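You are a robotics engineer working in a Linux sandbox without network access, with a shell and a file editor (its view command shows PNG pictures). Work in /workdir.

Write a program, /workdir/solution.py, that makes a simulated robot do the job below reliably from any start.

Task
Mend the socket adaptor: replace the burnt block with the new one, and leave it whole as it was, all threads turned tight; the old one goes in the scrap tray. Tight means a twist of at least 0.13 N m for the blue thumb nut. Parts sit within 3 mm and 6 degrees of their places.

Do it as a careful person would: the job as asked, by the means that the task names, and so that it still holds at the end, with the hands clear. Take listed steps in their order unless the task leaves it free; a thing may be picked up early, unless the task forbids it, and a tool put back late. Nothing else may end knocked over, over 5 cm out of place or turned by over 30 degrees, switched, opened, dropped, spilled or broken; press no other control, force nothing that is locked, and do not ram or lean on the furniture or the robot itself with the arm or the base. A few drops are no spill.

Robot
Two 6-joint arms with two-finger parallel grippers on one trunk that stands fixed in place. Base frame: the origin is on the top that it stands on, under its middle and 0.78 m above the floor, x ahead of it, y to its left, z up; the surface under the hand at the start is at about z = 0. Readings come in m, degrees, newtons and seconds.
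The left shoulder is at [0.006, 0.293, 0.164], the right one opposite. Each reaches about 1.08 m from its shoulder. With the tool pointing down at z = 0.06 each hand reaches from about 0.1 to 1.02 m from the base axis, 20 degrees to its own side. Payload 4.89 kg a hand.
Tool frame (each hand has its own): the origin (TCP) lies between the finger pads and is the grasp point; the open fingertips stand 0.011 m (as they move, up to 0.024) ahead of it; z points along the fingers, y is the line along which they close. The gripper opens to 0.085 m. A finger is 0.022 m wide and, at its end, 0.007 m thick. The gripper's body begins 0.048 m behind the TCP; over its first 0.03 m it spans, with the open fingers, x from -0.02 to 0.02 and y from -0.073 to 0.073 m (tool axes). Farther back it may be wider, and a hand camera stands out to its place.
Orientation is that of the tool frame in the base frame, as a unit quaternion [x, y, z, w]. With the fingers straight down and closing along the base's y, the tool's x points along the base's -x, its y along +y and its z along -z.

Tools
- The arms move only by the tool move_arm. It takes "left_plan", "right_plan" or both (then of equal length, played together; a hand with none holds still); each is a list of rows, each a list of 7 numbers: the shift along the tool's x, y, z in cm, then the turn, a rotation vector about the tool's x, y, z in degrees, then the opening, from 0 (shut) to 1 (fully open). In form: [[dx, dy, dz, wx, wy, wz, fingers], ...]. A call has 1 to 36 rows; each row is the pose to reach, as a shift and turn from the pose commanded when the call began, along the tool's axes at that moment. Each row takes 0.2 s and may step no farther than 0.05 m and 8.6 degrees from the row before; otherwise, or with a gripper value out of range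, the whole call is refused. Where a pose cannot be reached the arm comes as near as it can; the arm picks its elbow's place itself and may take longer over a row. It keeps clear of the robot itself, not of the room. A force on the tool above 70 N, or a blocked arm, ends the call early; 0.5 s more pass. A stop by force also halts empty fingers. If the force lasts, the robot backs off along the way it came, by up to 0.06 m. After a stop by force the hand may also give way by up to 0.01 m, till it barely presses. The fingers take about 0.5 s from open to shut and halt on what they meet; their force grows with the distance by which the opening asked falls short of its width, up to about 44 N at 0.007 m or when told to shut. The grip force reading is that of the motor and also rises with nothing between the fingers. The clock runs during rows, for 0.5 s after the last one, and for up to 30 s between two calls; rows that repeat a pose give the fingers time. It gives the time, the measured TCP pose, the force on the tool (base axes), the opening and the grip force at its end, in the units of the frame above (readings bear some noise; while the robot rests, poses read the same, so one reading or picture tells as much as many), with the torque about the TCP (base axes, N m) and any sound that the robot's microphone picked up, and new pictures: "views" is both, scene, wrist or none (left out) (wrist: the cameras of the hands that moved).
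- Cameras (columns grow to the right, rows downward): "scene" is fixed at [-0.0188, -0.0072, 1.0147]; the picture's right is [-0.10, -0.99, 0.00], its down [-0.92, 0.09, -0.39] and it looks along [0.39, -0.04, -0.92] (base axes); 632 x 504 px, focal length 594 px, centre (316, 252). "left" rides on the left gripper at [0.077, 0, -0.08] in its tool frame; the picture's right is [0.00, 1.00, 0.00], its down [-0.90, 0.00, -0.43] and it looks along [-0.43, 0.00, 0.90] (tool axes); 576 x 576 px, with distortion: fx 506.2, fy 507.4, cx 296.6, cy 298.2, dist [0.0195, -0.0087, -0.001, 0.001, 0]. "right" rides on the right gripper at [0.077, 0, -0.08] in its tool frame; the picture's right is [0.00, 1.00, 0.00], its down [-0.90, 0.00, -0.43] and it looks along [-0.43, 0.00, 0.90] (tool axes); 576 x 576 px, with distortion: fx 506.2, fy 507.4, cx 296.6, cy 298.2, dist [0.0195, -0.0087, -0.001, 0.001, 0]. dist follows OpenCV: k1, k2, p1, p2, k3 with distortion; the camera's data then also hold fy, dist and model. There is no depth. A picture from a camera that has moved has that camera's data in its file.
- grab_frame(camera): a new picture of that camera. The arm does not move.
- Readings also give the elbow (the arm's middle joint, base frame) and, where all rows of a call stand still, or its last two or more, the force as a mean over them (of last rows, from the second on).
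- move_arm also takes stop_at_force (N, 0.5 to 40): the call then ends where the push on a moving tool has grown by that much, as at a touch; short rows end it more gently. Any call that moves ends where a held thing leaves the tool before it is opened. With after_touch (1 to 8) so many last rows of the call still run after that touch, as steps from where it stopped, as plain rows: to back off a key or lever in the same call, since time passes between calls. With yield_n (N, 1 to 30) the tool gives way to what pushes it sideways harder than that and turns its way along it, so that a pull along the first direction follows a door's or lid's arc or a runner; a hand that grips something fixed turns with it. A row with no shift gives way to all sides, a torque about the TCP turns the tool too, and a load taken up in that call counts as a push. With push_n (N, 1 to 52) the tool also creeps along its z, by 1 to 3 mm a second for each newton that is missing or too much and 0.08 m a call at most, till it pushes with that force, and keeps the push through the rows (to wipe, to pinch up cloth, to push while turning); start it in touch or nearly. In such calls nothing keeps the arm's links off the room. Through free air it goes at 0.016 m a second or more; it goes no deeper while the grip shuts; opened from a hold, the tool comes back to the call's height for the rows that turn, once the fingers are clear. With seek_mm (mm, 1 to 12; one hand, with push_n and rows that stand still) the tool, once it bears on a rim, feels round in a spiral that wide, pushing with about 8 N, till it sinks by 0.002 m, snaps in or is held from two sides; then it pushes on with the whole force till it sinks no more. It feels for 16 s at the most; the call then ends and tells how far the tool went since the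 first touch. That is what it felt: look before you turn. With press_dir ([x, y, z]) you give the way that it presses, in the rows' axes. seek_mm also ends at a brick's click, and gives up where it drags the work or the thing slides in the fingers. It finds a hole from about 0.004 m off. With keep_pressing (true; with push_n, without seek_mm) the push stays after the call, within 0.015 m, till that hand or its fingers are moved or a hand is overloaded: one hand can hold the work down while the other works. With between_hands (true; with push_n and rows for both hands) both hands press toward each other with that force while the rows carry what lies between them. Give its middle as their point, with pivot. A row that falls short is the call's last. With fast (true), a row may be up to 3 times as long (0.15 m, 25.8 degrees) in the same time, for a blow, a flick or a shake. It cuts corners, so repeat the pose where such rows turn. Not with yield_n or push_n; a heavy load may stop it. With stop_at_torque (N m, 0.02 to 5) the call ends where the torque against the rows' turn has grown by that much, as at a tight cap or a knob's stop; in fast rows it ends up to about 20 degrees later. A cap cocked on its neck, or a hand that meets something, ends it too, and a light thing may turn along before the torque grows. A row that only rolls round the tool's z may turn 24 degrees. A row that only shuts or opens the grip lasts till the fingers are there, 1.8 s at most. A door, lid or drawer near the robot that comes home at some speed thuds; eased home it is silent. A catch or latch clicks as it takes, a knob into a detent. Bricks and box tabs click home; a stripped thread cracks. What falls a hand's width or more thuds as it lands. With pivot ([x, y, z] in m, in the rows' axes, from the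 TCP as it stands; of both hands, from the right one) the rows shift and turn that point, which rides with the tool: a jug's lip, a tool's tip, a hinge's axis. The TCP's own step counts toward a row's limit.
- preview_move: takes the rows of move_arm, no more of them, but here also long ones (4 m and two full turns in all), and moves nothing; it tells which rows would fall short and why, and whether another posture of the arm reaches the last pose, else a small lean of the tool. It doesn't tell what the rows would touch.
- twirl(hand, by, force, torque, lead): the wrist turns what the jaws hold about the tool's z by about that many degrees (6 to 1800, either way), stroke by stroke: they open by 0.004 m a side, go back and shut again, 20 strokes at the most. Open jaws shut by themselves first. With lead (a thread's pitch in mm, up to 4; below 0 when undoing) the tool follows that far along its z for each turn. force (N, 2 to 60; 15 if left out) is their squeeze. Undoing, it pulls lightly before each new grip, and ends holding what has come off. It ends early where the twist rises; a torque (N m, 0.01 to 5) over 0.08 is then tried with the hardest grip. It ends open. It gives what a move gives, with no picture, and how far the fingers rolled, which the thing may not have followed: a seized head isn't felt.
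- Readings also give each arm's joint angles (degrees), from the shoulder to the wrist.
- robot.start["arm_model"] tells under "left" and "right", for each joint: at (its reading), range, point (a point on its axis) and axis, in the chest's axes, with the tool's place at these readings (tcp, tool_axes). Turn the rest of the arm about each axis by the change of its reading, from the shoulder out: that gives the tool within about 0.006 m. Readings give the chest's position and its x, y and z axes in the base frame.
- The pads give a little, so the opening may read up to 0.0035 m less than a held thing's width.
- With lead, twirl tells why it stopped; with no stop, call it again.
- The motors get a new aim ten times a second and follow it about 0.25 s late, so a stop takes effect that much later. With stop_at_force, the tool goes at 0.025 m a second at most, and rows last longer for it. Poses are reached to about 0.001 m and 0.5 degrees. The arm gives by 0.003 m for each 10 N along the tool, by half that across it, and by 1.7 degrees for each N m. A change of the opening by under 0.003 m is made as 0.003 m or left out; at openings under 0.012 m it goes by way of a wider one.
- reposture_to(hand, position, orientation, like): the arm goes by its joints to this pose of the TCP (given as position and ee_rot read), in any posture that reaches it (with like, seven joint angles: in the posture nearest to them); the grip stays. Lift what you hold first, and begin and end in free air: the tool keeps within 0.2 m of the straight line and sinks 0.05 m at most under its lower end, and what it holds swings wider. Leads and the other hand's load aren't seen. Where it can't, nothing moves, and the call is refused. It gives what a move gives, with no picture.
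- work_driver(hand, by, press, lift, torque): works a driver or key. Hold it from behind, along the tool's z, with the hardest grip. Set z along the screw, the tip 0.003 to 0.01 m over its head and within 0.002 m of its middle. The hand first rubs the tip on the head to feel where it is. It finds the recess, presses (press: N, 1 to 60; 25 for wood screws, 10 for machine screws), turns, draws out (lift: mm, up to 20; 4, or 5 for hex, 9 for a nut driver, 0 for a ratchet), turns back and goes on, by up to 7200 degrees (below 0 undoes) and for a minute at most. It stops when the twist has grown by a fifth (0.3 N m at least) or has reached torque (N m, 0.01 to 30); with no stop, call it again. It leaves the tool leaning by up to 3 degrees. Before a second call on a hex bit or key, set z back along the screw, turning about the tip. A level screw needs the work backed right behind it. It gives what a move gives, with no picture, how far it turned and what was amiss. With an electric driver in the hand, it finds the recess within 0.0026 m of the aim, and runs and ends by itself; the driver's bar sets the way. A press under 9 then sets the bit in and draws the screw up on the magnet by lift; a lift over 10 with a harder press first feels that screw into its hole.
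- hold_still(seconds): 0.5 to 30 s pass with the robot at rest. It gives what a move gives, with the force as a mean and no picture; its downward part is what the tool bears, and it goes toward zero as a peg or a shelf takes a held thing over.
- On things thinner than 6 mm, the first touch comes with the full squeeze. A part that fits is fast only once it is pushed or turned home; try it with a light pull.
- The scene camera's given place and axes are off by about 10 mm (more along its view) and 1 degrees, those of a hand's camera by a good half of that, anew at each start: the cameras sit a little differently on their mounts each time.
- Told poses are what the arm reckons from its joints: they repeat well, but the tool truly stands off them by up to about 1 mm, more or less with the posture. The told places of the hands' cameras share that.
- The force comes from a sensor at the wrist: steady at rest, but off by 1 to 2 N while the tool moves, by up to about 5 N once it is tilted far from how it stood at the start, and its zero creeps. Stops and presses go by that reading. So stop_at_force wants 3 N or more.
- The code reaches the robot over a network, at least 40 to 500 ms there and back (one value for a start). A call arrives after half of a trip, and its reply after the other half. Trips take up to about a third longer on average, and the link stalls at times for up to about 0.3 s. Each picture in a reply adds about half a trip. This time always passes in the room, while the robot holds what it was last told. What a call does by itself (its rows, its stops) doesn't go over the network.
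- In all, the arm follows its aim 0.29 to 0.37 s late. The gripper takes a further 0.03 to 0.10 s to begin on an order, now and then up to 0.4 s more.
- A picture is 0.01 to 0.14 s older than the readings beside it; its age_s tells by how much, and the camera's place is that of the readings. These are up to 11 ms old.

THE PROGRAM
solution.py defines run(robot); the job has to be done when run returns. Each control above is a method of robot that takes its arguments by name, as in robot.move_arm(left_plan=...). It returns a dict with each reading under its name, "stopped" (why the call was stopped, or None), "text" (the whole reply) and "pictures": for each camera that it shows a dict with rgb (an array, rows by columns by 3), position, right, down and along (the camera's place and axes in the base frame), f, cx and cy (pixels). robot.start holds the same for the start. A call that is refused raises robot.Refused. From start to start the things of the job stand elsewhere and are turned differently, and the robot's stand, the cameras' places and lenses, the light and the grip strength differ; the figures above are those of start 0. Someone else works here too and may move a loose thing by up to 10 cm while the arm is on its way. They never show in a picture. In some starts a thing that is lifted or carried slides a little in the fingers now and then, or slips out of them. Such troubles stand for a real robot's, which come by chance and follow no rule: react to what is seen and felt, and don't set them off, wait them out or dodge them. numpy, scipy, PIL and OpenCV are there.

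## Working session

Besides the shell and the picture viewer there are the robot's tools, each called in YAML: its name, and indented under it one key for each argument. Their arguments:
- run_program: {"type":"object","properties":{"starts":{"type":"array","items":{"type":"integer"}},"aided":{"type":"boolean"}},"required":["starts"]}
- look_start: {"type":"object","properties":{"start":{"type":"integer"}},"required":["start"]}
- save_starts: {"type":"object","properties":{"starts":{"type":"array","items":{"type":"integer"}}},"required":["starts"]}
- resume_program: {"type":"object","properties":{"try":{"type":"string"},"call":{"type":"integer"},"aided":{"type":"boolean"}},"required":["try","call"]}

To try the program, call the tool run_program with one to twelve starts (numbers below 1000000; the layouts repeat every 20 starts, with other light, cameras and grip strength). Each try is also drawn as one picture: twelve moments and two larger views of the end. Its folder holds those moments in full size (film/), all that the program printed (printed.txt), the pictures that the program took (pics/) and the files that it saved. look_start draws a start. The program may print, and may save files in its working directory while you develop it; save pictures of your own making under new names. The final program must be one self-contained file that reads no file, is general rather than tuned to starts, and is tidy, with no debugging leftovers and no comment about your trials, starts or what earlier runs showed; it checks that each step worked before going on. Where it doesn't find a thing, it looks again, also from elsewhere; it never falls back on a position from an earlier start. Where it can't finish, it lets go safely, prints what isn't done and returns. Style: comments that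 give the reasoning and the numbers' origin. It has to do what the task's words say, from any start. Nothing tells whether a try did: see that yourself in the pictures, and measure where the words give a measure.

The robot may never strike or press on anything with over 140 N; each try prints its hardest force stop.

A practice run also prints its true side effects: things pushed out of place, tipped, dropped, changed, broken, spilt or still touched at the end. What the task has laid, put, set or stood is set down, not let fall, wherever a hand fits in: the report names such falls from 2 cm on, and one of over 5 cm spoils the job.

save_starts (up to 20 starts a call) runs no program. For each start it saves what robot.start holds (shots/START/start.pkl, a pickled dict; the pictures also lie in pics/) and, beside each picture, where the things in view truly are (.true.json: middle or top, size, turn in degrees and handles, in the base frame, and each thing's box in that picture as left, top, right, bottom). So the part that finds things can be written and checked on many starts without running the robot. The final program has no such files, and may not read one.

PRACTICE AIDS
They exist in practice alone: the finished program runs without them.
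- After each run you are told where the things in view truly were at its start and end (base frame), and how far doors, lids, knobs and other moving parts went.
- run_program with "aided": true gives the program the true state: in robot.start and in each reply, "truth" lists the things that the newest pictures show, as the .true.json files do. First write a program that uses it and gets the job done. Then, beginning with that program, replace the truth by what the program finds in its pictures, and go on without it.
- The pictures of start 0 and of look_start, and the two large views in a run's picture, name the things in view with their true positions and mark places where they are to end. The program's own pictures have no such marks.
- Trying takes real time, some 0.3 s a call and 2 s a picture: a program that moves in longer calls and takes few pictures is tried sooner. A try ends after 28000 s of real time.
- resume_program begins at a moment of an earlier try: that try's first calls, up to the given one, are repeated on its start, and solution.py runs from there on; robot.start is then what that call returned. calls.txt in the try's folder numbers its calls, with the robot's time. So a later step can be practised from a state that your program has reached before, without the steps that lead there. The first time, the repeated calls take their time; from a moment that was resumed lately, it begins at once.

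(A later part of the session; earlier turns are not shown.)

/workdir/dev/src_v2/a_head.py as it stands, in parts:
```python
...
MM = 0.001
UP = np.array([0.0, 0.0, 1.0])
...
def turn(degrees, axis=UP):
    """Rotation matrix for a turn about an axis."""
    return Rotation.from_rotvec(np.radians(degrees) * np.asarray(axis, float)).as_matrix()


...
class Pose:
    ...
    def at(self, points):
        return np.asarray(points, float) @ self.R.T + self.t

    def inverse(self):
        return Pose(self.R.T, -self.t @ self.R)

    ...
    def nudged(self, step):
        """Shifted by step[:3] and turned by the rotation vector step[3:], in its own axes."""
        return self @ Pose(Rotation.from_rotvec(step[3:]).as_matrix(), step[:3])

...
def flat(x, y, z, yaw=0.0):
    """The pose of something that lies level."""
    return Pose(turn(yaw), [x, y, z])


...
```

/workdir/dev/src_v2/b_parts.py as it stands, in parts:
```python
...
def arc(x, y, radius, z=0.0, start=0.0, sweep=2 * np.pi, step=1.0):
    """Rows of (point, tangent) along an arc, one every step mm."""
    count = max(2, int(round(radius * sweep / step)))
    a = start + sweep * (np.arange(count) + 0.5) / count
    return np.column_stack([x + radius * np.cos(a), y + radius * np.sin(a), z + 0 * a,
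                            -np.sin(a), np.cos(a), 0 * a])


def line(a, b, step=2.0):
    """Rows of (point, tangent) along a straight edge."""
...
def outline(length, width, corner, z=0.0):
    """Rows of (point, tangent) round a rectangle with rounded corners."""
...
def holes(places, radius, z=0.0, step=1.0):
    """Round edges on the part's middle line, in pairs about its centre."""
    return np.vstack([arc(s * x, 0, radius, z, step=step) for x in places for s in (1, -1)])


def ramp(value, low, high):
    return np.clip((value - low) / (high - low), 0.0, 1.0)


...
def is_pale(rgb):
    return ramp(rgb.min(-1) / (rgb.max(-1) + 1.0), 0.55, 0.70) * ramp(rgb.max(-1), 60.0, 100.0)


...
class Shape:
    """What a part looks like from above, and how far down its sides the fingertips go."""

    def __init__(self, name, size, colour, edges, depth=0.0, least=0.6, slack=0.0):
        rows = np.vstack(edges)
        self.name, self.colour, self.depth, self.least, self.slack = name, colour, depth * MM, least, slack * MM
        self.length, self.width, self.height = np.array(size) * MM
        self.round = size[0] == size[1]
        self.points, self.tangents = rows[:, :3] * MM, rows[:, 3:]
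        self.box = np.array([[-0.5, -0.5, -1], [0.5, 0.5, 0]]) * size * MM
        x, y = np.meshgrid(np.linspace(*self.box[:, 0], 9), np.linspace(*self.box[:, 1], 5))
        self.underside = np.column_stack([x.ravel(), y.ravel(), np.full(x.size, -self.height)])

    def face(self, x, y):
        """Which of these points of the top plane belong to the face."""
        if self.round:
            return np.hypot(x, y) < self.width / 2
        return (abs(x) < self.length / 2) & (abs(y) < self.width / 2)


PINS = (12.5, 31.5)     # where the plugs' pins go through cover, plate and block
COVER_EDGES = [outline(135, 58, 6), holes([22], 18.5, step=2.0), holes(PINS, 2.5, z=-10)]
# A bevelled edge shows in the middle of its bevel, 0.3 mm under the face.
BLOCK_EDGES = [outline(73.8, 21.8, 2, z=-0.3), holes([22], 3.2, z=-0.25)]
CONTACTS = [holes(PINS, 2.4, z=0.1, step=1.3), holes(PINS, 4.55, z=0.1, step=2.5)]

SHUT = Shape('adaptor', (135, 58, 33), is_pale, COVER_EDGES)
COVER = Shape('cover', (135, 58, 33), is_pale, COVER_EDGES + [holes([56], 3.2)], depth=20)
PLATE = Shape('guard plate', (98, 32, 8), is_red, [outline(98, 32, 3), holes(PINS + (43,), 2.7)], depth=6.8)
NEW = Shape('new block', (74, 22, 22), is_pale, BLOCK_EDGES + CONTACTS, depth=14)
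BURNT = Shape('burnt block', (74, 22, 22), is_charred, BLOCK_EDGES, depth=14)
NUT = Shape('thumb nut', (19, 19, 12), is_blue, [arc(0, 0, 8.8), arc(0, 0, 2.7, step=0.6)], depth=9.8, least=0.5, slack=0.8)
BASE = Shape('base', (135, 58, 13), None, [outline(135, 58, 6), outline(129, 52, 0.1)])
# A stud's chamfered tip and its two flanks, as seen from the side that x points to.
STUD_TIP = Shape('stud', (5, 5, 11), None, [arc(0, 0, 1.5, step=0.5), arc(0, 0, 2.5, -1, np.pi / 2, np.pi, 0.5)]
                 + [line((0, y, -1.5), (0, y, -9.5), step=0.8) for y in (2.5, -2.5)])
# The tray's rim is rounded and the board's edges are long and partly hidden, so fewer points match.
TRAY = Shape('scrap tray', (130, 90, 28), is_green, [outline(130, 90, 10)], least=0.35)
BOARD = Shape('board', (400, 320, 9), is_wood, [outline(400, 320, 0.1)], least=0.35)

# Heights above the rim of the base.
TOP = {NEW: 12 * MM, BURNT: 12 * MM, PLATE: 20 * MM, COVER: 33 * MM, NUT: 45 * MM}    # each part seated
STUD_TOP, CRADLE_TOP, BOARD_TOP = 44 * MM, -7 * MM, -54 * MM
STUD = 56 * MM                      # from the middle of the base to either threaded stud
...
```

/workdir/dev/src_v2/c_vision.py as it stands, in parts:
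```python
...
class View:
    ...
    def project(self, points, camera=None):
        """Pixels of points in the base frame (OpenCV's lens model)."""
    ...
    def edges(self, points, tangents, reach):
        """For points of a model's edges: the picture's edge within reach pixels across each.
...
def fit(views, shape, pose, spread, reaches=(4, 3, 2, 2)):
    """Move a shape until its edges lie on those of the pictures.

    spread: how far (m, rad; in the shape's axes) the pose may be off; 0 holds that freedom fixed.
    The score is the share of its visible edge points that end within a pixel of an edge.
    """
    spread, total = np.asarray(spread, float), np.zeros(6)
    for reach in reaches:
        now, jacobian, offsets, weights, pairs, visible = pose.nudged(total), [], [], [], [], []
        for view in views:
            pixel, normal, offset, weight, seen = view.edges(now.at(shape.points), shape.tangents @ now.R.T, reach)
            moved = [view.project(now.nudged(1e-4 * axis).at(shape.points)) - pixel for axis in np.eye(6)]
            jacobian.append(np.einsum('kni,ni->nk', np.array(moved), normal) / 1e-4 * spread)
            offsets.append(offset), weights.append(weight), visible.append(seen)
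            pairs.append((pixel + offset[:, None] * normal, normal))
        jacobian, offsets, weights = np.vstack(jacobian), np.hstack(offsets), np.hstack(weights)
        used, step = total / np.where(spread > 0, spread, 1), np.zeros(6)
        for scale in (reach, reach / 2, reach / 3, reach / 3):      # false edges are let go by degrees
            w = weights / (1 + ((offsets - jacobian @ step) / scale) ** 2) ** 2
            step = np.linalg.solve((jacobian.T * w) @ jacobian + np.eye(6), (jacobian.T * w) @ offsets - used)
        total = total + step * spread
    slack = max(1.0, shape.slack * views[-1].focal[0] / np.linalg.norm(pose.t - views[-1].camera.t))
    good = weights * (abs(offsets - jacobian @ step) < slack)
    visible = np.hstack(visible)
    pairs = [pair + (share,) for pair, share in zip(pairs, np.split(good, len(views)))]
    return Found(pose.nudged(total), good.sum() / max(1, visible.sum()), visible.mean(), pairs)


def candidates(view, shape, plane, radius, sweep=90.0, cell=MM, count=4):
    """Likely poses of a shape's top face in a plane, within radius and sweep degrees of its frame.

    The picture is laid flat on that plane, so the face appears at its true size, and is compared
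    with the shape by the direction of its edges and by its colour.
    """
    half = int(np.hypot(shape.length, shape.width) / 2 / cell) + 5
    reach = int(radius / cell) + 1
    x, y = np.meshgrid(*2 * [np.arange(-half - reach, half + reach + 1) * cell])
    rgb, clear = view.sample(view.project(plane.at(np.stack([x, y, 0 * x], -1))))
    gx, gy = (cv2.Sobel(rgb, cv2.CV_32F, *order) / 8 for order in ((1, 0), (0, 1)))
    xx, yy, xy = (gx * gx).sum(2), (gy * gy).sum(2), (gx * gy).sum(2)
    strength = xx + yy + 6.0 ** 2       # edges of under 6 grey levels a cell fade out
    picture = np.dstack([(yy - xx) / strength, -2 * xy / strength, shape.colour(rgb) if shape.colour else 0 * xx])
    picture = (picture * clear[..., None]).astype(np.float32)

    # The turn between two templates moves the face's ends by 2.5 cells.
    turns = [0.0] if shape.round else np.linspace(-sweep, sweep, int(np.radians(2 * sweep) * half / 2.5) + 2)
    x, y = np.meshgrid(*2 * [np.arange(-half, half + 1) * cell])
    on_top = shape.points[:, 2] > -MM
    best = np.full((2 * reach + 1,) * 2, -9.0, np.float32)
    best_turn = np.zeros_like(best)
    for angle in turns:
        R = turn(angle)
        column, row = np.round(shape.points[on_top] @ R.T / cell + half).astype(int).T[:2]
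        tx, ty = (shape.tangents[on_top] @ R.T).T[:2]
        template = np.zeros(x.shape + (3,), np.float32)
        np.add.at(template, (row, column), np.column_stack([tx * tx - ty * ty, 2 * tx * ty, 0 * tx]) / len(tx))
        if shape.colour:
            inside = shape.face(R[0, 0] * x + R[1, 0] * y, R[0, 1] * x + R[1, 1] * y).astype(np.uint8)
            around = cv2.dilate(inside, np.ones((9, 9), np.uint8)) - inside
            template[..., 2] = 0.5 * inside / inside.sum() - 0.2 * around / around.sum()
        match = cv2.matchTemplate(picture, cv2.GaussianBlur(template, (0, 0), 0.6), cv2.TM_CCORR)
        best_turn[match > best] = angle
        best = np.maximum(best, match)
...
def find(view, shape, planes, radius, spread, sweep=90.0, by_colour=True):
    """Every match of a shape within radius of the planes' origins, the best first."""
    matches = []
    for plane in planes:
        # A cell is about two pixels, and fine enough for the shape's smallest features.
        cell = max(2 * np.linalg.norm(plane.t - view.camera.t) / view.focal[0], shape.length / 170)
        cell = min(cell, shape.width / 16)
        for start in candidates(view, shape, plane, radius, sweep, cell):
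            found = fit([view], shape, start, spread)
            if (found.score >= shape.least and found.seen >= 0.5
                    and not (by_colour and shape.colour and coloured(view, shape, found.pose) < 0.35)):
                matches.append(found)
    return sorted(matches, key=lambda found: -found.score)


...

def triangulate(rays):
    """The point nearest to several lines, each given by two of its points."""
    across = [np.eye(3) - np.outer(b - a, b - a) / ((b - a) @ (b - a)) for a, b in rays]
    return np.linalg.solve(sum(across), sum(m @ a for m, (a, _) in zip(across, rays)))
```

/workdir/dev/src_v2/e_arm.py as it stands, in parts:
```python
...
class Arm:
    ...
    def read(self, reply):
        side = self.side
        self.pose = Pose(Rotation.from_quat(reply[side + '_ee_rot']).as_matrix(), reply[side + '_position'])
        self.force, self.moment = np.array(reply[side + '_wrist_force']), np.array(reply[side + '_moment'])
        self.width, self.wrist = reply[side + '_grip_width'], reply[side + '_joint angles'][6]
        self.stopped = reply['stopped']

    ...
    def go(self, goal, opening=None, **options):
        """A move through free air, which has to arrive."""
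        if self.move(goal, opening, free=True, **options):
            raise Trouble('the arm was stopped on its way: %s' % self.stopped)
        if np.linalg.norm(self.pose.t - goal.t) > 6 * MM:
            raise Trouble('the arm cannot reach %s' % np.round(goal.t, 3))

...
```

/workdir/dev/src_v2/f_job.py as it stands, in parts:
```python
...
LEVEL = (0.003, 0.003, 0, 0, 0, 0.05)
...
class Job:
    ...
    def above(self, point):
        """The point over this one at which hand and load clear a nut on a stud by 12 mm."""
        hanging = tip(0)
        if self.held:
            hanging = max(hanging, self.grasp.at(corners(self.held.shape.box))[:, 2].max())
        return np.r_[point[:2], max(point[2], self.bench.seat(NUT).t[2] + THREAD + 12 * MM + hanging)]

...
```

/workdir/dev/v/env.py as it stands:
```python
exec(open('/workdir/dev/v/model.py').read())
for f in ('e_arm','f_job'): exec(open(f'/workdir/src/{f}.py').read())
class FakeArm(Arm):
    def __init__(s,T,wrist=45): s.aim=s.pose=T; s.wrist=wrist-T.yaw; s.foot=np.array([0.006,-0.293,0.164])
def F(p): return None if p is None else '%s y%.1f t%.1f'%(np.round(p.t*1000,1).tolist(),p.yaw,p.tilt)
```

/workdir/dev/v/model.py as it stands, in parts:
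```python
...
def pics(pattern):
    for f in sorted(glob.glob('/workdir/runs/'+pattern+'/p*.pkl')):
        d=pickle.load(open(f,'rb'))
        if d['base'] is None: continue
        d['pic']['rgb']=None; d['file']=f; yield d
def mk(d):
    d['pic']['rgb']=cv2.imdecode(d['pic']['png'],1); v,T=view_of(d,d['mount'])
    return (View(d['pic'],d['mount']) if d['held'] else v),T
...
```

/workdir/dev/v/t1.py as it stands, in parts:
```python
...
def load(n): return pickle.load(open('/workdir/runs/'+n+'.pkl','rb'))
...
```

View /tmp/c1.png

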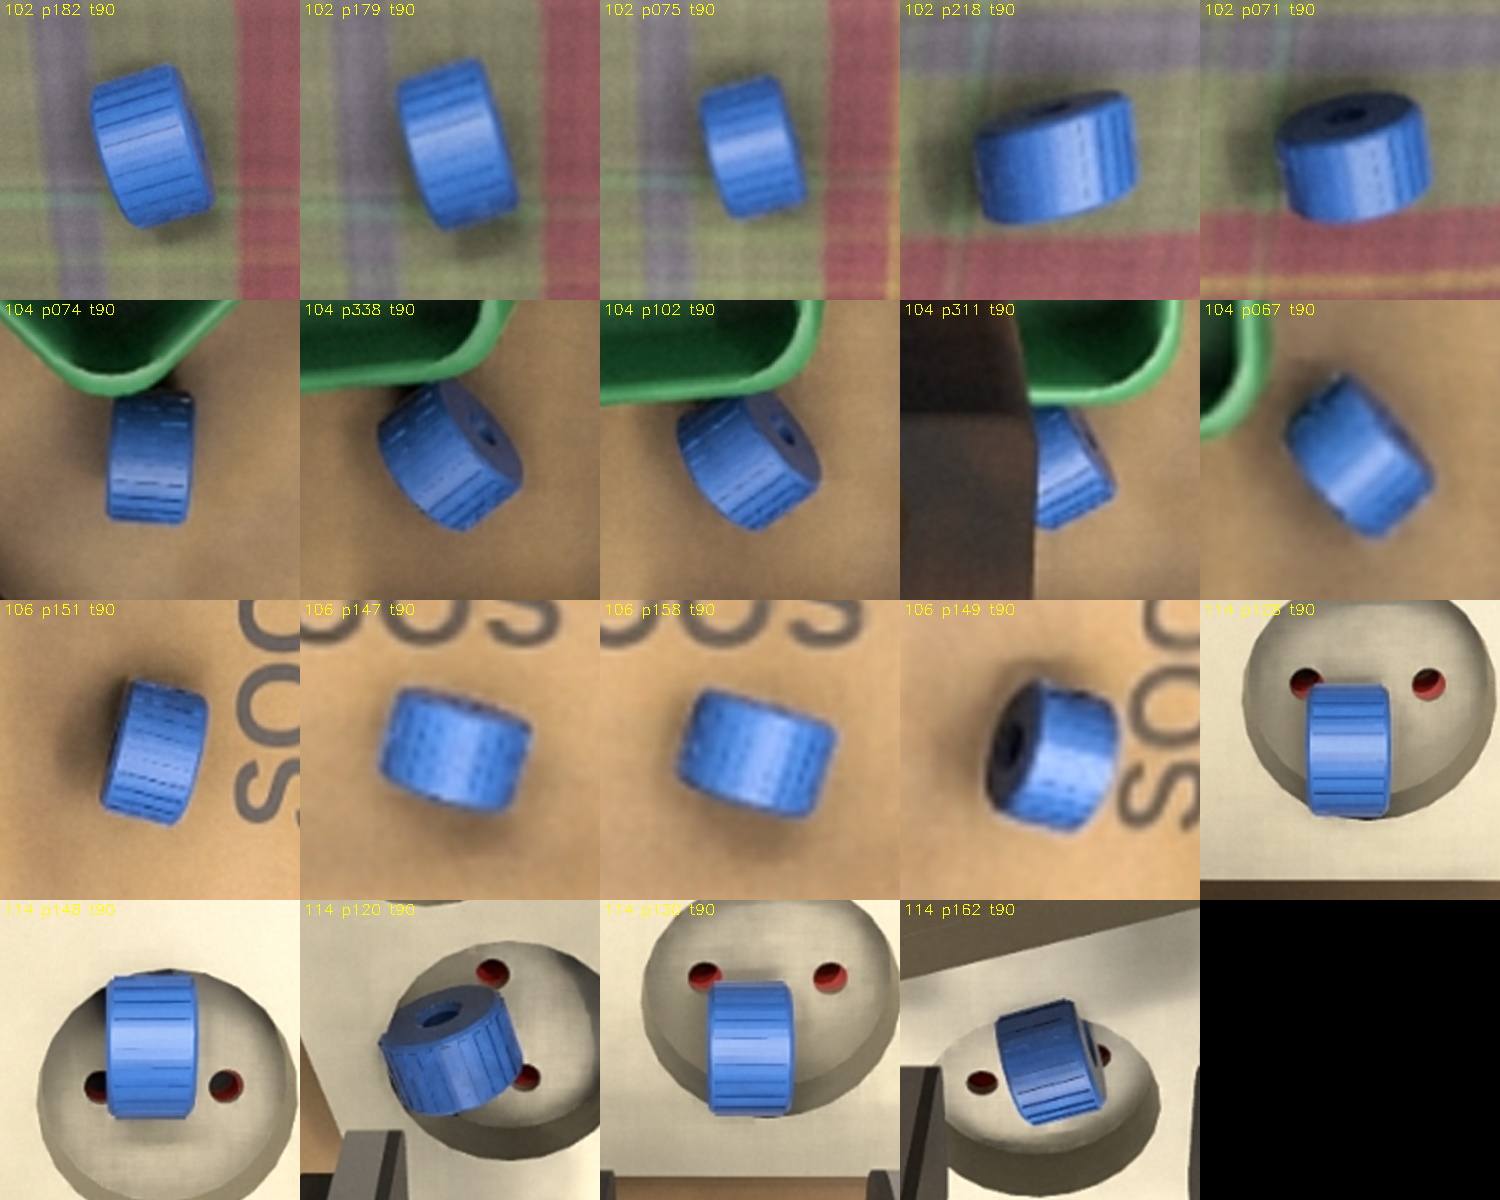

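View /tmp/c2.png

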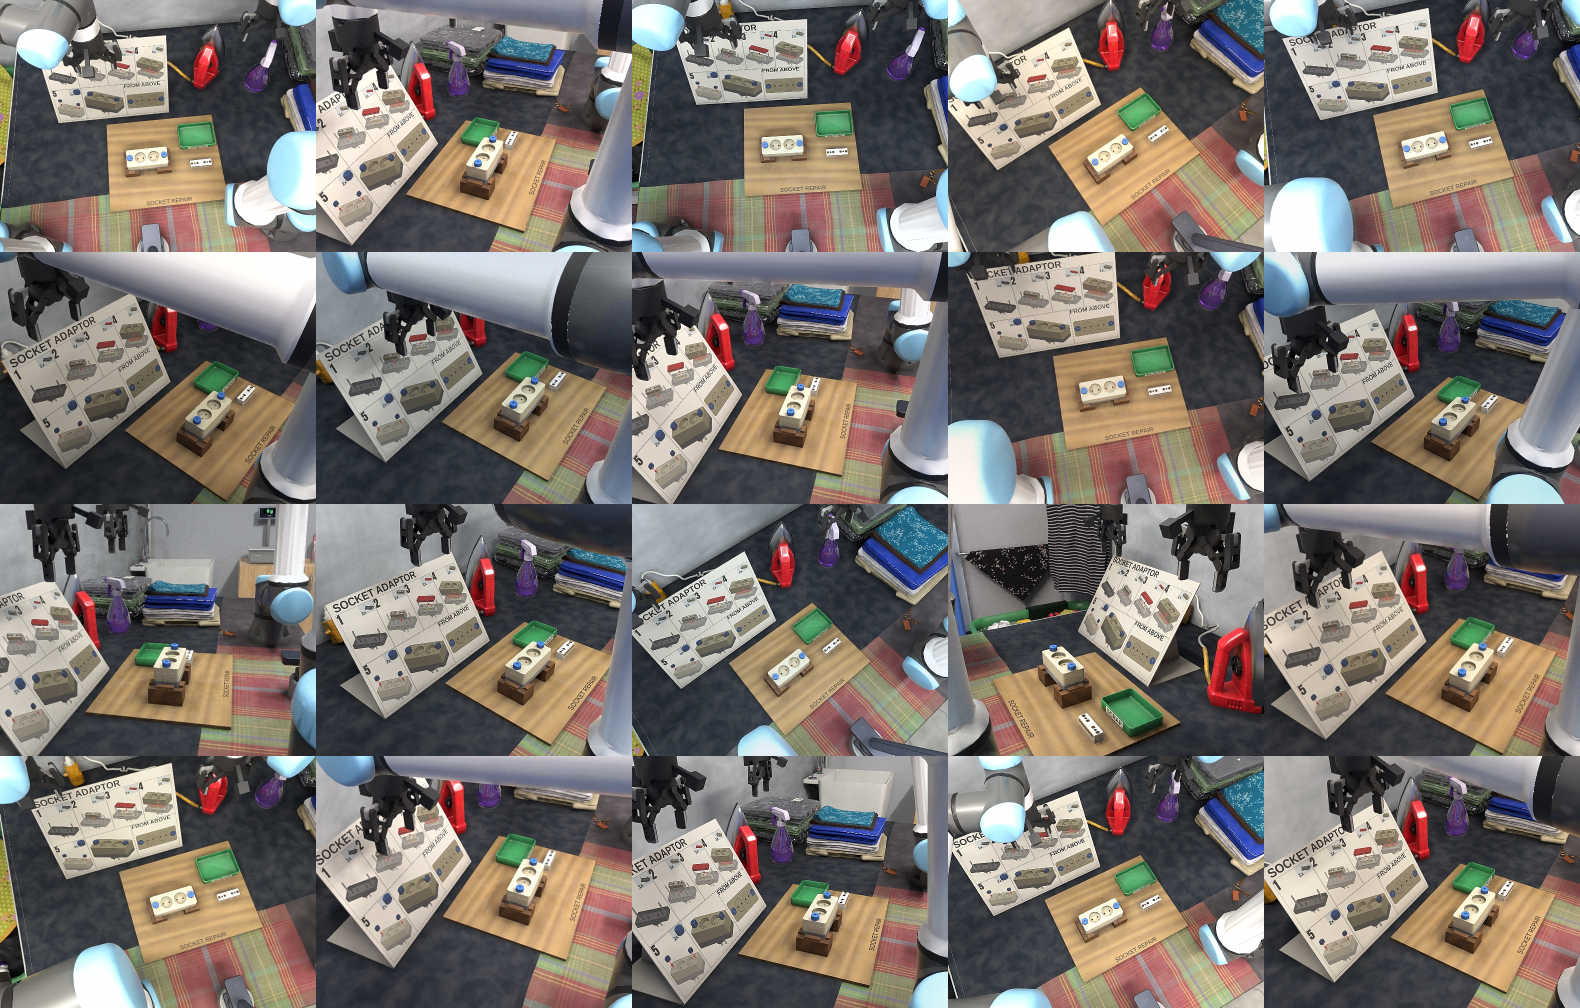

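```bash
cd /workdir && cat dev/v/t2.py | head -30; python3 - <<'E'
import re
p='/workdir/src/b_parts.py'; s=open(p).read()
s=s.replace("""ramp(rgb.max(-1), 60.0, 100.0)""","""ramp(rgb.max(-1), 100.0, 135.0)""")
s=s.replace('''    """What a part looks like from above, and how far down its sides the fingertips go."""

    def __init__(self, name, size, colour, edges, depth=0.0, least=0.6, slack=0.0):
        rows = np.vstack(edges)
        self.name, self.colour, self.depth, self.least, self.slack = name, colour, depth * MM, least, slack * MM
''','''    """What a part looks like from above.

    depth: how far down its sides the fingertips go. least, slack: the share of its edges that has to
    be seen, and how far off they may be. turned: if it has fallen over, what a quarter turn brings up.
    """

    def __init__(self, name, size, colour, edges, depth=0.0, least=0.6, slack=0.0, turned=None):
        rows = np.vstack(edges)
        self.name, self.colour, self.depth, self.turned = name, colour, depth * MM, turned
        self.least, self.slack = least, slack * MM
''')
s=s.replace('''        return (abs(x) < self.length / 2) & (abs(y) < self.width / 2)

''','''        return (abs(x) < self.length / 2) & (abs(y) < self.width / 2)

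    def seen_from(self, eye):
        """The points and tangents of the edges that show from a point in the shape's frame."""
        return self.points, self.tangents


class Barrel(Shape):
    """A round part on its side, with its axis along y. Its given edges are those of the end in view."""

    def seen_from(self, eye):
        radius, half = self.height / 2 / MM, self.width / 2 / MM
        sight = eye + self.height / 2 * UP
        toward = np.arctan2(sight[2], sight[0])
        # Drawn standing up: the two flanks and the visible half of the far end's bevelled rim.
        rows = [line((x, y, -1), (x, y, 1 - 2 * half), step=0.7)
                for x, y in np.outer((radius, -radius), (-np.sin(toward), np.cos(toward)))]
        rows = np.vstack(rows + [arc(0, 0, radius - 0.3, 0.3 - 2 * half, toward - np.pi / 2, np.pi)])
        lay = np.array([[1, 0, 0], [0, 0, 1], [0, np.copysign(1, sight[1]), 0]])
        points = (np.vstack([self.points, rows[:, :3] * MM]) + half * MM * UP) @ lay - radius * MM * UP
        tangents = np.vstack([self.tangents, rows[:, 3:]]) @ lay
        # Moved along the line of sight into the top plane, the edges look the same.
        points, tangents = (v - np.outer(v[:, 2], sight / sight[2]) for v in (points, tangents))
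        return points, tangents / np.linalg.norm(tangents, axis=1, keepdims=True)

''')
s=s.replace('''# Heights above the rim of the base.''','''# A part that has been dropped may show another face. On a side or an end, its top looks along y.
COVER_END = Shape('cover', (58, 33, 135), is_pale, flank(58), depth=20, turned=COVER)
COVER_SIDE = Shape('cover', (135, 33, 58), is_pale, flank(135), depth=20, least=0.75, turned=COVER_END)
COVER_BACK = Shape('cover', (135, 58, 33), is_pale, [outline(135, 58, 6), outline(129, 52, 3), holes(PINS, 2.5, z=-20.7)],
                   depth=20, turned=COVER_END)
NEW_SIDE = Shape('new block', (74, 22, 22), is_pale, [outline(73.8, 21.8, 0.5, z=-0.3)], depth=14, least=0.8, turned=NEW)
NEW_BACK = Shape('new block', (74, 22, 22), is_pale, BLOCK_EDGES, depth=14, least=0.8, turned=NEW_SIDE)
NUT_SIDE = Barrel('thumb nut', (19, 12, 19), is_blue, [arc(0, 0, 9.2, -0.3), arc(0, 0, 2.7)],
                  depth=14, least=0.55, slack=0.6, turned=NUT)
NUT_BACK = Shape('thumb nut', (19, 19, 12), is_blue, [arc(0, 0, 8.8), arc(0, 0, 3.85, step=0.6), arc(0, 0, 2.7, -1.1, step=0.6)],
                 depth=9.8, least=0.8, slack=0.8, turned=NUT_SIDE)
FALLEN = {COVER: [COVER_BACK, COVER_SIDE], NEW: [NEW_BACK, NEW_SIDE], NUT: [NUT_BACK, NUT_SIDE]}

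# Heights above the rim of the base.''')
s=s.replace('''def ramp(value''','''def flank(length):
    """The edges of a wall of the cover that faces up. It is 33 mm high and curves down at both ends."""
    a = length / 2 - 6
    path = [(s * (a + 6 * np.sin(t)), 6 * np.cos(t) - 6) for s in (-1, 1) for t in np.radians([0, 30, 60])[::s]]
    return ([line((x0, y, z0), (x1, y, z1)) for (x0, z0), (x1, z1) in zip(path, path[1:]) for y in (16.5, -16.5)]
            + [line((x, -16.5, z), (x, 16.5, z)) for x, z in (path[0], path[-1])])


def ramp(value''')
open(p,'w').write(s)

p='/workdir/src/c_vision.py'; s=open(p).read()
s=s.replace('''            pixel, normal, offset, weight, seen = view.edges(now.at(shape.points), shape.tangents @ now.R.T, reach)
            moved = [view.project(now.nudged(1e-4 * axis).at(shape.points)) - pixel for axis in np.eye(6)]
''','''            points, tangents = shape.seen_from(now.inverse().at(view.camera.t))
            pixel, normal, offset, weight, seen = view.edges(now.at(points), tangents @ now.R.T, reach)
            moved = [view.project(now.nudged(1e-4 * axis).at(points)) - pixel for axis in np.eye(6)]
''')
s=s.replace('''    half = int(np.hypot(shape.length, shape.width) / 2 / cell) + 5
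    reach =''','''    # The turn between two templates moves the face's ends by 2.5 cells.
    ends = np.hypot(shape.length, shape.width) / 2 / cell + 5
    turns = [0.0] if shape.round else np.linspace(-sweep, sweep, int(np.radians(2 * sweep) * ends / 2.5) + 2)
    drawings = [shape.seen_from(plane.inverse().at(view.camera.t) @ turn(angle)) for angle in turns]
    half = int(max(np.hypot(*points.T[:2]).max() for points, _ in drawings) / cell) + 6
    reach =''')
s=s.replace('''    # The turn between two templates moves the face's ends by 2.5 cells.
    turns = [0.0] if shape.round else np.linspace(-sweep, sweep, int(np.radians(2 * sweep) * half / 2.5) + 2)
    x, y = np.meshgrid(*2 * [np.arange(-half, half + 1) * cell])
    on_top = shape.points[:, 2] > -MM
''','''    x, y = np.meshgrid(*2 * [np.arange(-half, half + 1) * cell])
''')
s=s.replace('''    for angle in turns:
        R = turn(angle)
        column, row = np.round(shape.points[on_top] @ R.T / cell + half).astype(int).T[:2]
        tx, ty = (shape.tangents[on_top] @ R.T).T[:2]
''','''    for angle, (points, tangents) in zip(turns, drawings):
        R, on_top = turn(angle), points[:, 2] > -MM
        column, row = np.round(points[on_top] @ R.T / cell + half).astype(int).T[:2]
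        tx, ty = (tangents[on_top] @ R.T).T[:2]
''')
s=s.replace('''            found = fit([view], shape, start, spread)
            if (''','''            # A barrel's outline changes across the picture, so it is matched again on the spot.
            for start in candidates(view, shape, start, shape.length, 90.0, cell, 1) if isinstance(shape, Barrel) else ():
                pass
            found = fit([view], shape, start, spread)
            if (''')
s=s.replace("\n\n\n\ndef triangulate","\n\n\ndef triangulate")
open(p,'w').write(s)
E
cat > dev/v/side.py <<'E'
exec(open('/workdir/dev/v/env.py').read())
import sys,time
for run in sys.argv[1:]:
  used=[]
  for d in pics(run):
    if d['held']: continue
    for t in d['truth'] or []:
        if 'nut' in t['name'] and 'centre' in t and 80<t['tilt']<100:
            key=np.r_[d['p'],d['q']*.1,t['centre']]
            if any(np.linalg.norm(key-u)<0.01 for u in used): continue
            used.append(key)
            v,T=mk(d); c=np.array(t['centre']); p=v.project(c)
            if not (20<p[0]<556 and 20<p[1]<556 and v.clear[int(p[1]),int(p[0])]): continue
            dist=np.linalg.norm(c-v.camera.t); o=[]
            for sh in (NUT_SIDE,NUT,NUT_BACK):
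                m=find(v,sh,[flat(c[0]+.004,c[1]-.003,c[2]-.0095+sh.height)],0.02,LEVEL,90)
                o.append('%.2f e%.1f y%.0f'%(m[0].score,np.linalg.norm((m[0].pose.t-c)[:2])*1000,m[0].pose.yaw%180) if m else '-')
            cam=v.camera; ahead=cam.R[:,2]*(cam.t[2]-c[2]-.0095)/-cam.R[2,2]; t0=time.time()
            m=find(v,NUT_SIDE,[flat(*(cam.t+ahead*[1.1,1.1,1]))],0.72*np.linalg.norm(ahead),LEVEL,90)
            print(d['file'][-12:-4],'d%.2f'%dist,'off%.0f'%np.degrees(np.arccos((cam.t[2]-c[2])/dist)),'y',t['yaw']%180,o,'| wide',['%.2f e%.0f'%(x.score,np.linalg.norm((x.pose.t-c)[:2])*1000) for x in m[:3]],'%.1fs'%(time.time()-t0))
E
python3 dev/v/side.py 019_start102 019_start106 019_start114 | head -50
```

```text
exec(open('/workdir/dev/v/t1.py').read())
def ld(n,run='013_start22'):
    d=load(run+'/p%03d'%n); d['pic']['rgb']=cv2.imdecode(d['pic']['png'],1); return d
def zoom(view,rgb,shapes,centre,half=(150,100),k=3):
    c=view.project(np.array(centre)).astype(int); x0,y0=max(0,c[0]-half[0]),max(0,c[1]-half[1])
    im=cv2.resize(rgb[y0:y0+2*half[1],x0:x0+2*half[0]],None,fx=k,fy=k,interpolation=cv2.INTER_CUBIC)
    for sh,pose in shapes:
        for p in view.project(pose.at(sh.points)):
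            p=(p-[x0,y0]+0.5)*k-0.5
            if abs(p).max()<5000: cv2.circle(im,(int(round(p[0]*16)),int(round(p[1]*16))),14,(255,0,255),-1,cv2.LINE_AA,4)
    return im
def save(name,ims):
    w=max(i.shape[1] for i in ims); ims=[np.pad(i,((0,0),(0,w-i.shape[1]),(0,0))) for i in ims]
    cv2.imwrite('/workdir/dev/'+name+'.png',np.vstack(ims)[...,::-1])
M22=np.array([1.9,-2.8,-5.5,5.8,6.6,7.4])/1000
102/p067 d0.47 off20 y 16.0 ['0.77 e2.5 y15', '0.55 e3.3 y180', '-'] | wide ['0.77 e2', '0.75 e2'] 3.6s
102/p069 d0.48 off24 y 16.0 ['0.72 e2.3 y16', '0.55 e3.4 y180', '-'] | wide ['0.71 e2'] 3.6s
102/p071 d0.25 off24 y 16.0 ['0.86 e1.1 y17', '0.60 e2.0 y0', '-'] | wide ['0.87 e1', '0.85 e1'] 1.2s
102/p073 d0.25 off21 y 16.0 ['0.86 e0.7 y16', '-', '-'] | wide ['0.87 e1', '0.87 e1'] 1.2s
102/p075 d0.24 off20 y 16.0 ['0.69 e0.6 y14', '0.53 e8.5 y180', '-'] | wide ['0.69 e1', '0.68 e1', '0.66 e1'] 1.1s
102/p078 d0.14 off40 y 16.0 ['0.65 e0.2 y14', '0.51 e5.8 y0', '-'] | wide ['0.63 e0', '0.63 e0', '0.63 e0'] 1.6s
102/p083 d0.25 off21 y 16.0 ['0.86 e0.8 y16', '-', '-'] | wide ['0.87 e1', '0.85 e1'] 1.2s
102/p094 d0.45 off13 y 16.0 ['0.74 e2.3 y15', '-', '-'] | wide ['0.73 e2', '0.73 e2'] 3.7s
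102/p116 d0.14 off40 y 16.0 ['-', '0.55 e3.4 y180', '-'] | wide [] 1.6s
102/p175 d0.48 off24 y 16.0 ['0.77 e2.4 y15', '0.53 e3.5 y180', '-'] | wide ['0.78 e2'] 3.6s
102/p179 d0.23 off5 y 16.0 ['0.68 e1.3 y14', '0.52 e2.7 y180', '-'] | wide ['0.70 e1', '0.69 e1', '0.68 e1'] 1.2s
102/p182 d0.12 off11 y 16.0 ['0.62 e1.1 y15', '-', '-'] | wide ['0.70 e74', '0.69 e74', '0.62 e1'] 1.3s
102/p218 d0.24 off19 y 16.0 ['0.76 e1.2 y16', '0.53 e5.8 y180', '-'] | wide ['0.75 e1', '0.65 e185', '0.64 e185'] 1.2s
102/p346 d0.28 off34 y 16.0 ['0.56 e1.6 y16', '0.52 e2.6 y180', '-'] | wide ['0.63 e1'] 1.2s
106/p147 d0.42 off8 y 75.0 ['0.80 e0.7 y76', '-', '-'] | wide ['0.80 e1', '0.61 e402'] 3.5s
106/p149 d0.47 off27 y 75.0 ['0.86 e1.2 y75', '-', '-'] | wide ['0.85 e1', '0.85 e1'] 3.5s
106/p151 d0.22 off20 y 75.0 ['0.67 e0.8 y75', '0.55 e2.9 y180', '-'] | wide ['0.67 e1', '0.63 e1'] 1.2s
106/p153 d0.22 off20 y 75.0 ['0.84 e0.2 y75', '0.54 e1.3 y180', '-'] | wide ['0.86 e0', '0.84 e0'] 1.2s
106/p158 d0.43 off11 y 75.0 ['0.80 e0.9 y76', '0.55 e3.0 y0', '-'] | wide ['0.79 e1'] 3.7s
106/p164 d0.22 off19 y 75.0 ['0.72 e0.8 y75', '0.54 e3.0 y0', '-'] | wide ['0.73 e1', '0.70 e1'] 1.2s
106/p259 d0.29 off43 y 75.0 ['0.67 e1.6 y73', '0.51 e2.8 y0', '-'] | wide ['0.69 e2', '0.66 e1', '0.64 e2'] 1.2s
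106/p310 d0.24 off28 y 75.0 ['0.71 e0.6 y74', '0.60 e1.3 y0', '-'] | wide ['0.66 e1'] 1.1s
114/p111 d0.40 off29 y 2.0 ['0.74 e0.7 y4', '-', '-'] | wide ['0.73 e1', '0.71 e1'] 2.3s
114/p113 d0.23 off53 y 2.0 ['0.56 e2.2 y1', '0.52 e4.1 y180', '-'] | wide [] 1.8s
114/p118 d0.38 off24 y 2.0 ['0.70 e0.3 y5', '0.54 e3.1 y180', '-'] | wide ['0.71 e0', '0.70 e0', '0.70 e0'] 2.3s
114/p120 d0.15 off28 y 2.0 ['0.71 e0.4 y3', '0.65 e1.7 y180', '-'] | wide ['0.70 e0', '0.68 e0', '0.68 e0'] 1.6s
114/p122 d0.16 off33 y 2.0 ['0.71 e0.8 y1', '0.68 e10.3 y0', '-'] | wide ['0.69 e1', '0.67 e4', '0.66 e3'] 1.6s
114/p128 d0.14 off20 y 0.0 ['0.80 e2.2 y2', '-', '-'] | wide ['0.80 e2', '0.77 e0', '0.75 e2'] 1.6s
114/p130 d0.15 off25 y 0.0 ['0.76 e2.1 y0', '0.56 e2.6 y0', '-'] | wide ['0.75 e2', '0.75 e2', '0.75 e2'] 1.6s
114/p132 d0.16 off30 y 0.0 ['0.64 e0.5 y3', '0.59 e1.7 y0', '-'] | wide ['0.64 e0', '0.64 e0', '0.64 e1'] 1.6s
114/p140 d0.16 off32 y 0.0 ['0.61 e5.0 y1', '0.56 e2.3 y0', '-'] | wide ['0.60 e6', '0.59 e6', '0.57 e6'] 1.6s
114/p142 d0.16 off30 y 0.0 ['0.66 e0.3 y1', '0.58 e1.6 y180', '-'] | wide ['0.68 e0', '0.65 e0'] 1.5s
114/p148 d0.14 off13 y 0.0 ['0.64 e0.5 y179', '0.55 e3.5 y0', '-'] | wide ['0.76 e3', '0.64 e1', '0.64 e1'] 1.5s
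114/p150 d0.16 off31 y 0.0 ['0.65 e0.7 y2', '0.64 e8.4 y180', '-'] | wide ['0.65 e1', '0.65 e1', '0.65 e1'] 1.6s
114/p152 d0.15 off28 y 0.0 ['0.70 e0.8 y2', '0.69 e2.5 y180', '-'] | wide ['0.69 e1', '0.68 e1', '0.66 e1'] 1.6s
114/p158 d0.18 off42 y 3.0 ['0.69 e4.4 y4', '0.61 e6.0 y180', '-'] | wide ['0.69 e4', '0.68 e5', '0.67 e5'] 1.9s
114/p160 d0.19 off45 y 3.0 ['0.61 e0.9 y180', '0.64 e2.1 y0', '-'] | wide ['0.63 e1', '0.61 e1', '0.60 e1'] 1.9s
114/p162 d0.15 off31 y 3.0 ['-', '0.53 e1.3 y0', '-'] | wide ['0.60 e5', '0.57 e4'] 1.8s
114/p164 d0.15 off31 y 3.0 ['0.66 e0.0 y6', '0.66 e1.5 y180', '-'] | wide ['0.68 e0', '0.67 e0', '0.66 e0'] 1.8s
114/p169 d0.39 off29 y 3.0 ['0.67 e0.4 y2', '-', '-'] | wide ['0.65 e1', '0.64 e0'] 2.4s
114/p171 d0.16 off35 y 3.0 ['0.59 e0.4 y5', '0.54 e2.7 y0', '-'] | wide ['0.58 e0', '0.58 e0'] 1.8s
114/p175 d0.13 off49 y 3.0 ['0.64 e0.9 y179', '0.52 e6.5 y0', '-'] | wide ['0.66 e1', '0.64 e1'] 2.8s
114/p210 d0.51 off38 y 3.0 ['0.77 e3.9 y5', '-', '-'] | wide ['0.78 e4', '0.77 e4', '0.75 e4'] 3.6s
114/p212 d0.47 off30 y 3.0 ['0.67 e0.4 y4', '-', '-'] | wide ['0.67 e0'] 3.5s
114/p224 d0.26 off43 y 3.0 ['0.67 e0.6 y3', '-', '-'] | wide ['0.66 e1', '0.55 e147', '0.55 e148'] 1.2s
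114/p230 d0.27 off45 y 3.0 ['-', '-', '-'] | wide [] 1.1s
114/p248 d0.30 off41 y 3.0 ['0.72 e2.1 y5', '0.58 e12.3 y180', '-'] | wide ['0.73 e0', '0.73 e0', '0.71 e0'] 1.3s
114/p268 d0.51 off39 y 3.0 ['0.80 e3.9 y8', '-', '-'] | wide ['0.80 e1', '0.80 e1', '0.75 e7'] 3.6s
114/p292 d0.40 off6 y 3.0 ['0.73 e0.4 y1', '-', '-'] | wide ['0.73 e0', '0.73 e0'] 3.4s
114/p297 d0.57 off45 y 3.0 ['0.59 e4.9 y19', '-', '-'] | wide ['0.57 e5', '0.57 e5'] 3.5s
```

```bash
cd /workdir && nproc && cat > dev/v/cls.py <<'E'
exec(open('/workdir/dev/v/env.py').read())
import sys,time,random,os
from multiprocessing import Pool
cv2.setNumThreads(1)
CACHE='/tmp/nutviews.pkl'
if not os.path.exists(CACHE):
  items=[]
  for run in sorted(glob.glob('/workdir/runs/019*')):
    used=[]
    for d in pics(os.path.basename(run)):
      if d['held']: continue
      for t in d['truth'] or []:
        if 'nut' in t['name'] and 'centre' in t:
            c=np.array(t['centre']); key=np.r_[d['p'],d['q']*.1,c]
            if np.hypot(*(c-d['p'])[:2])>0.015 or d['p'][2]>0.2 or any(np.linalg.norm(key-u)<0.01 for u in used): continue
            used.append(key)
            k='up' if t['tilt']<5 else 'side' if 80<t['tilt']<100 else 'back' if t['tilt']>170 else None
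            if k: items.append((k,d['file'],c))
  pickle.dump(items,open(CACHE,'wb'))
items=pickle.load(open(CACHE,'rb'))
exec(sys.argv[1] if len(sys.argv)>1 else '')
for sh in (NUT,NUT_BACK,NUT_SIDE): sh.least=0.3
def one(it):
    k,f,c=it; d=pickle.load(open(f,'rb')); v,T=mk(d); bottom=c[2]-(.0095 if k=='side' else .006); o=[]
    for sh in (NUT,NUT_BACK,NUT_SIDE):
        m=find(v,sh,[flat(c[0]+.002,c[1]-.002,bottom+sh.height)],0.02,LEVEL,90,by_colour=False)
        o.append(m[0].score if m else 0)
    return k,f[-12:-4],d['p'][2]-c[2],o
with Pool(4) as P: res=P.map(one,items)
for k in ('up','back','side'):
    a=np.array([r[3] for r in res if r[0]==k]); print(k,len(a),'min',a.min(0).round(2),'med',np.median(a,0).round(2),'max',a.max(0).round(2))
    own={'up':0,'back':1,'side':2}[k]
    rows=sorted([r for r in res if r[0]==k],key=lambda r:r[3][own]-max(x for i,x in enumerate(r[3]) if i!=own and (k,i)!=('back',0)))
    for r in rows[:6]: print('   ',r[1],'h%.0f'%(r[2]*1000),np.round(r[3],2))
E
python3 dev/v/cls.py
```

```text
2
up 120 min [0.64 0.39 0.  ] med [0.94 0.67 0.47] max [1.   0.79 0.67]
    103/p120 h47 [0.76 0.63 0.65]
    101/p073 h133 [0.65 0.53 0.44]
    104/p181 h135 [0.7  0.56 0.42]
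    112/p112 h133 [0.67 0.54 0.37]
    107/p120 h143 [0.66 0.52 0.36]
    112/p093 h133 [0.64 0.5  0.39]
back 14 min [0.71 0.55 0.35] med [0.92 0.93 0.52] max [1.   1.   0.82]
    112/p075 h134 [0.71 0.55 0.44]
    103/p213 h20 [0.92 0.96 0.82]
    103/p210 h46 [0.92 0.92 0.62]
    103/p208 h46 [0.86 0.89 0.57]
    111/p117 h56 [0.76 0.92 0.55]
    111/p119 h56 [0.99 0.98 0.58]
side 36 min [0.44 0.38 0.45] med [0.56 0.53 0.71] max [0.75 0.66 0.89]
    104/p118 h18 [0.54 0.44 0.45]
    103/p075 h17 [0.6  0.51 0.52]
    102/p116 h15 [0.55 0.46 0.5 ]
    114/p140 h53 [0.57 0.62 0.6 ]
    103/p115 h19 [0.59 0.56 0.6 ]
    114/p150 h52 [0.63 0.58 0.65]
```

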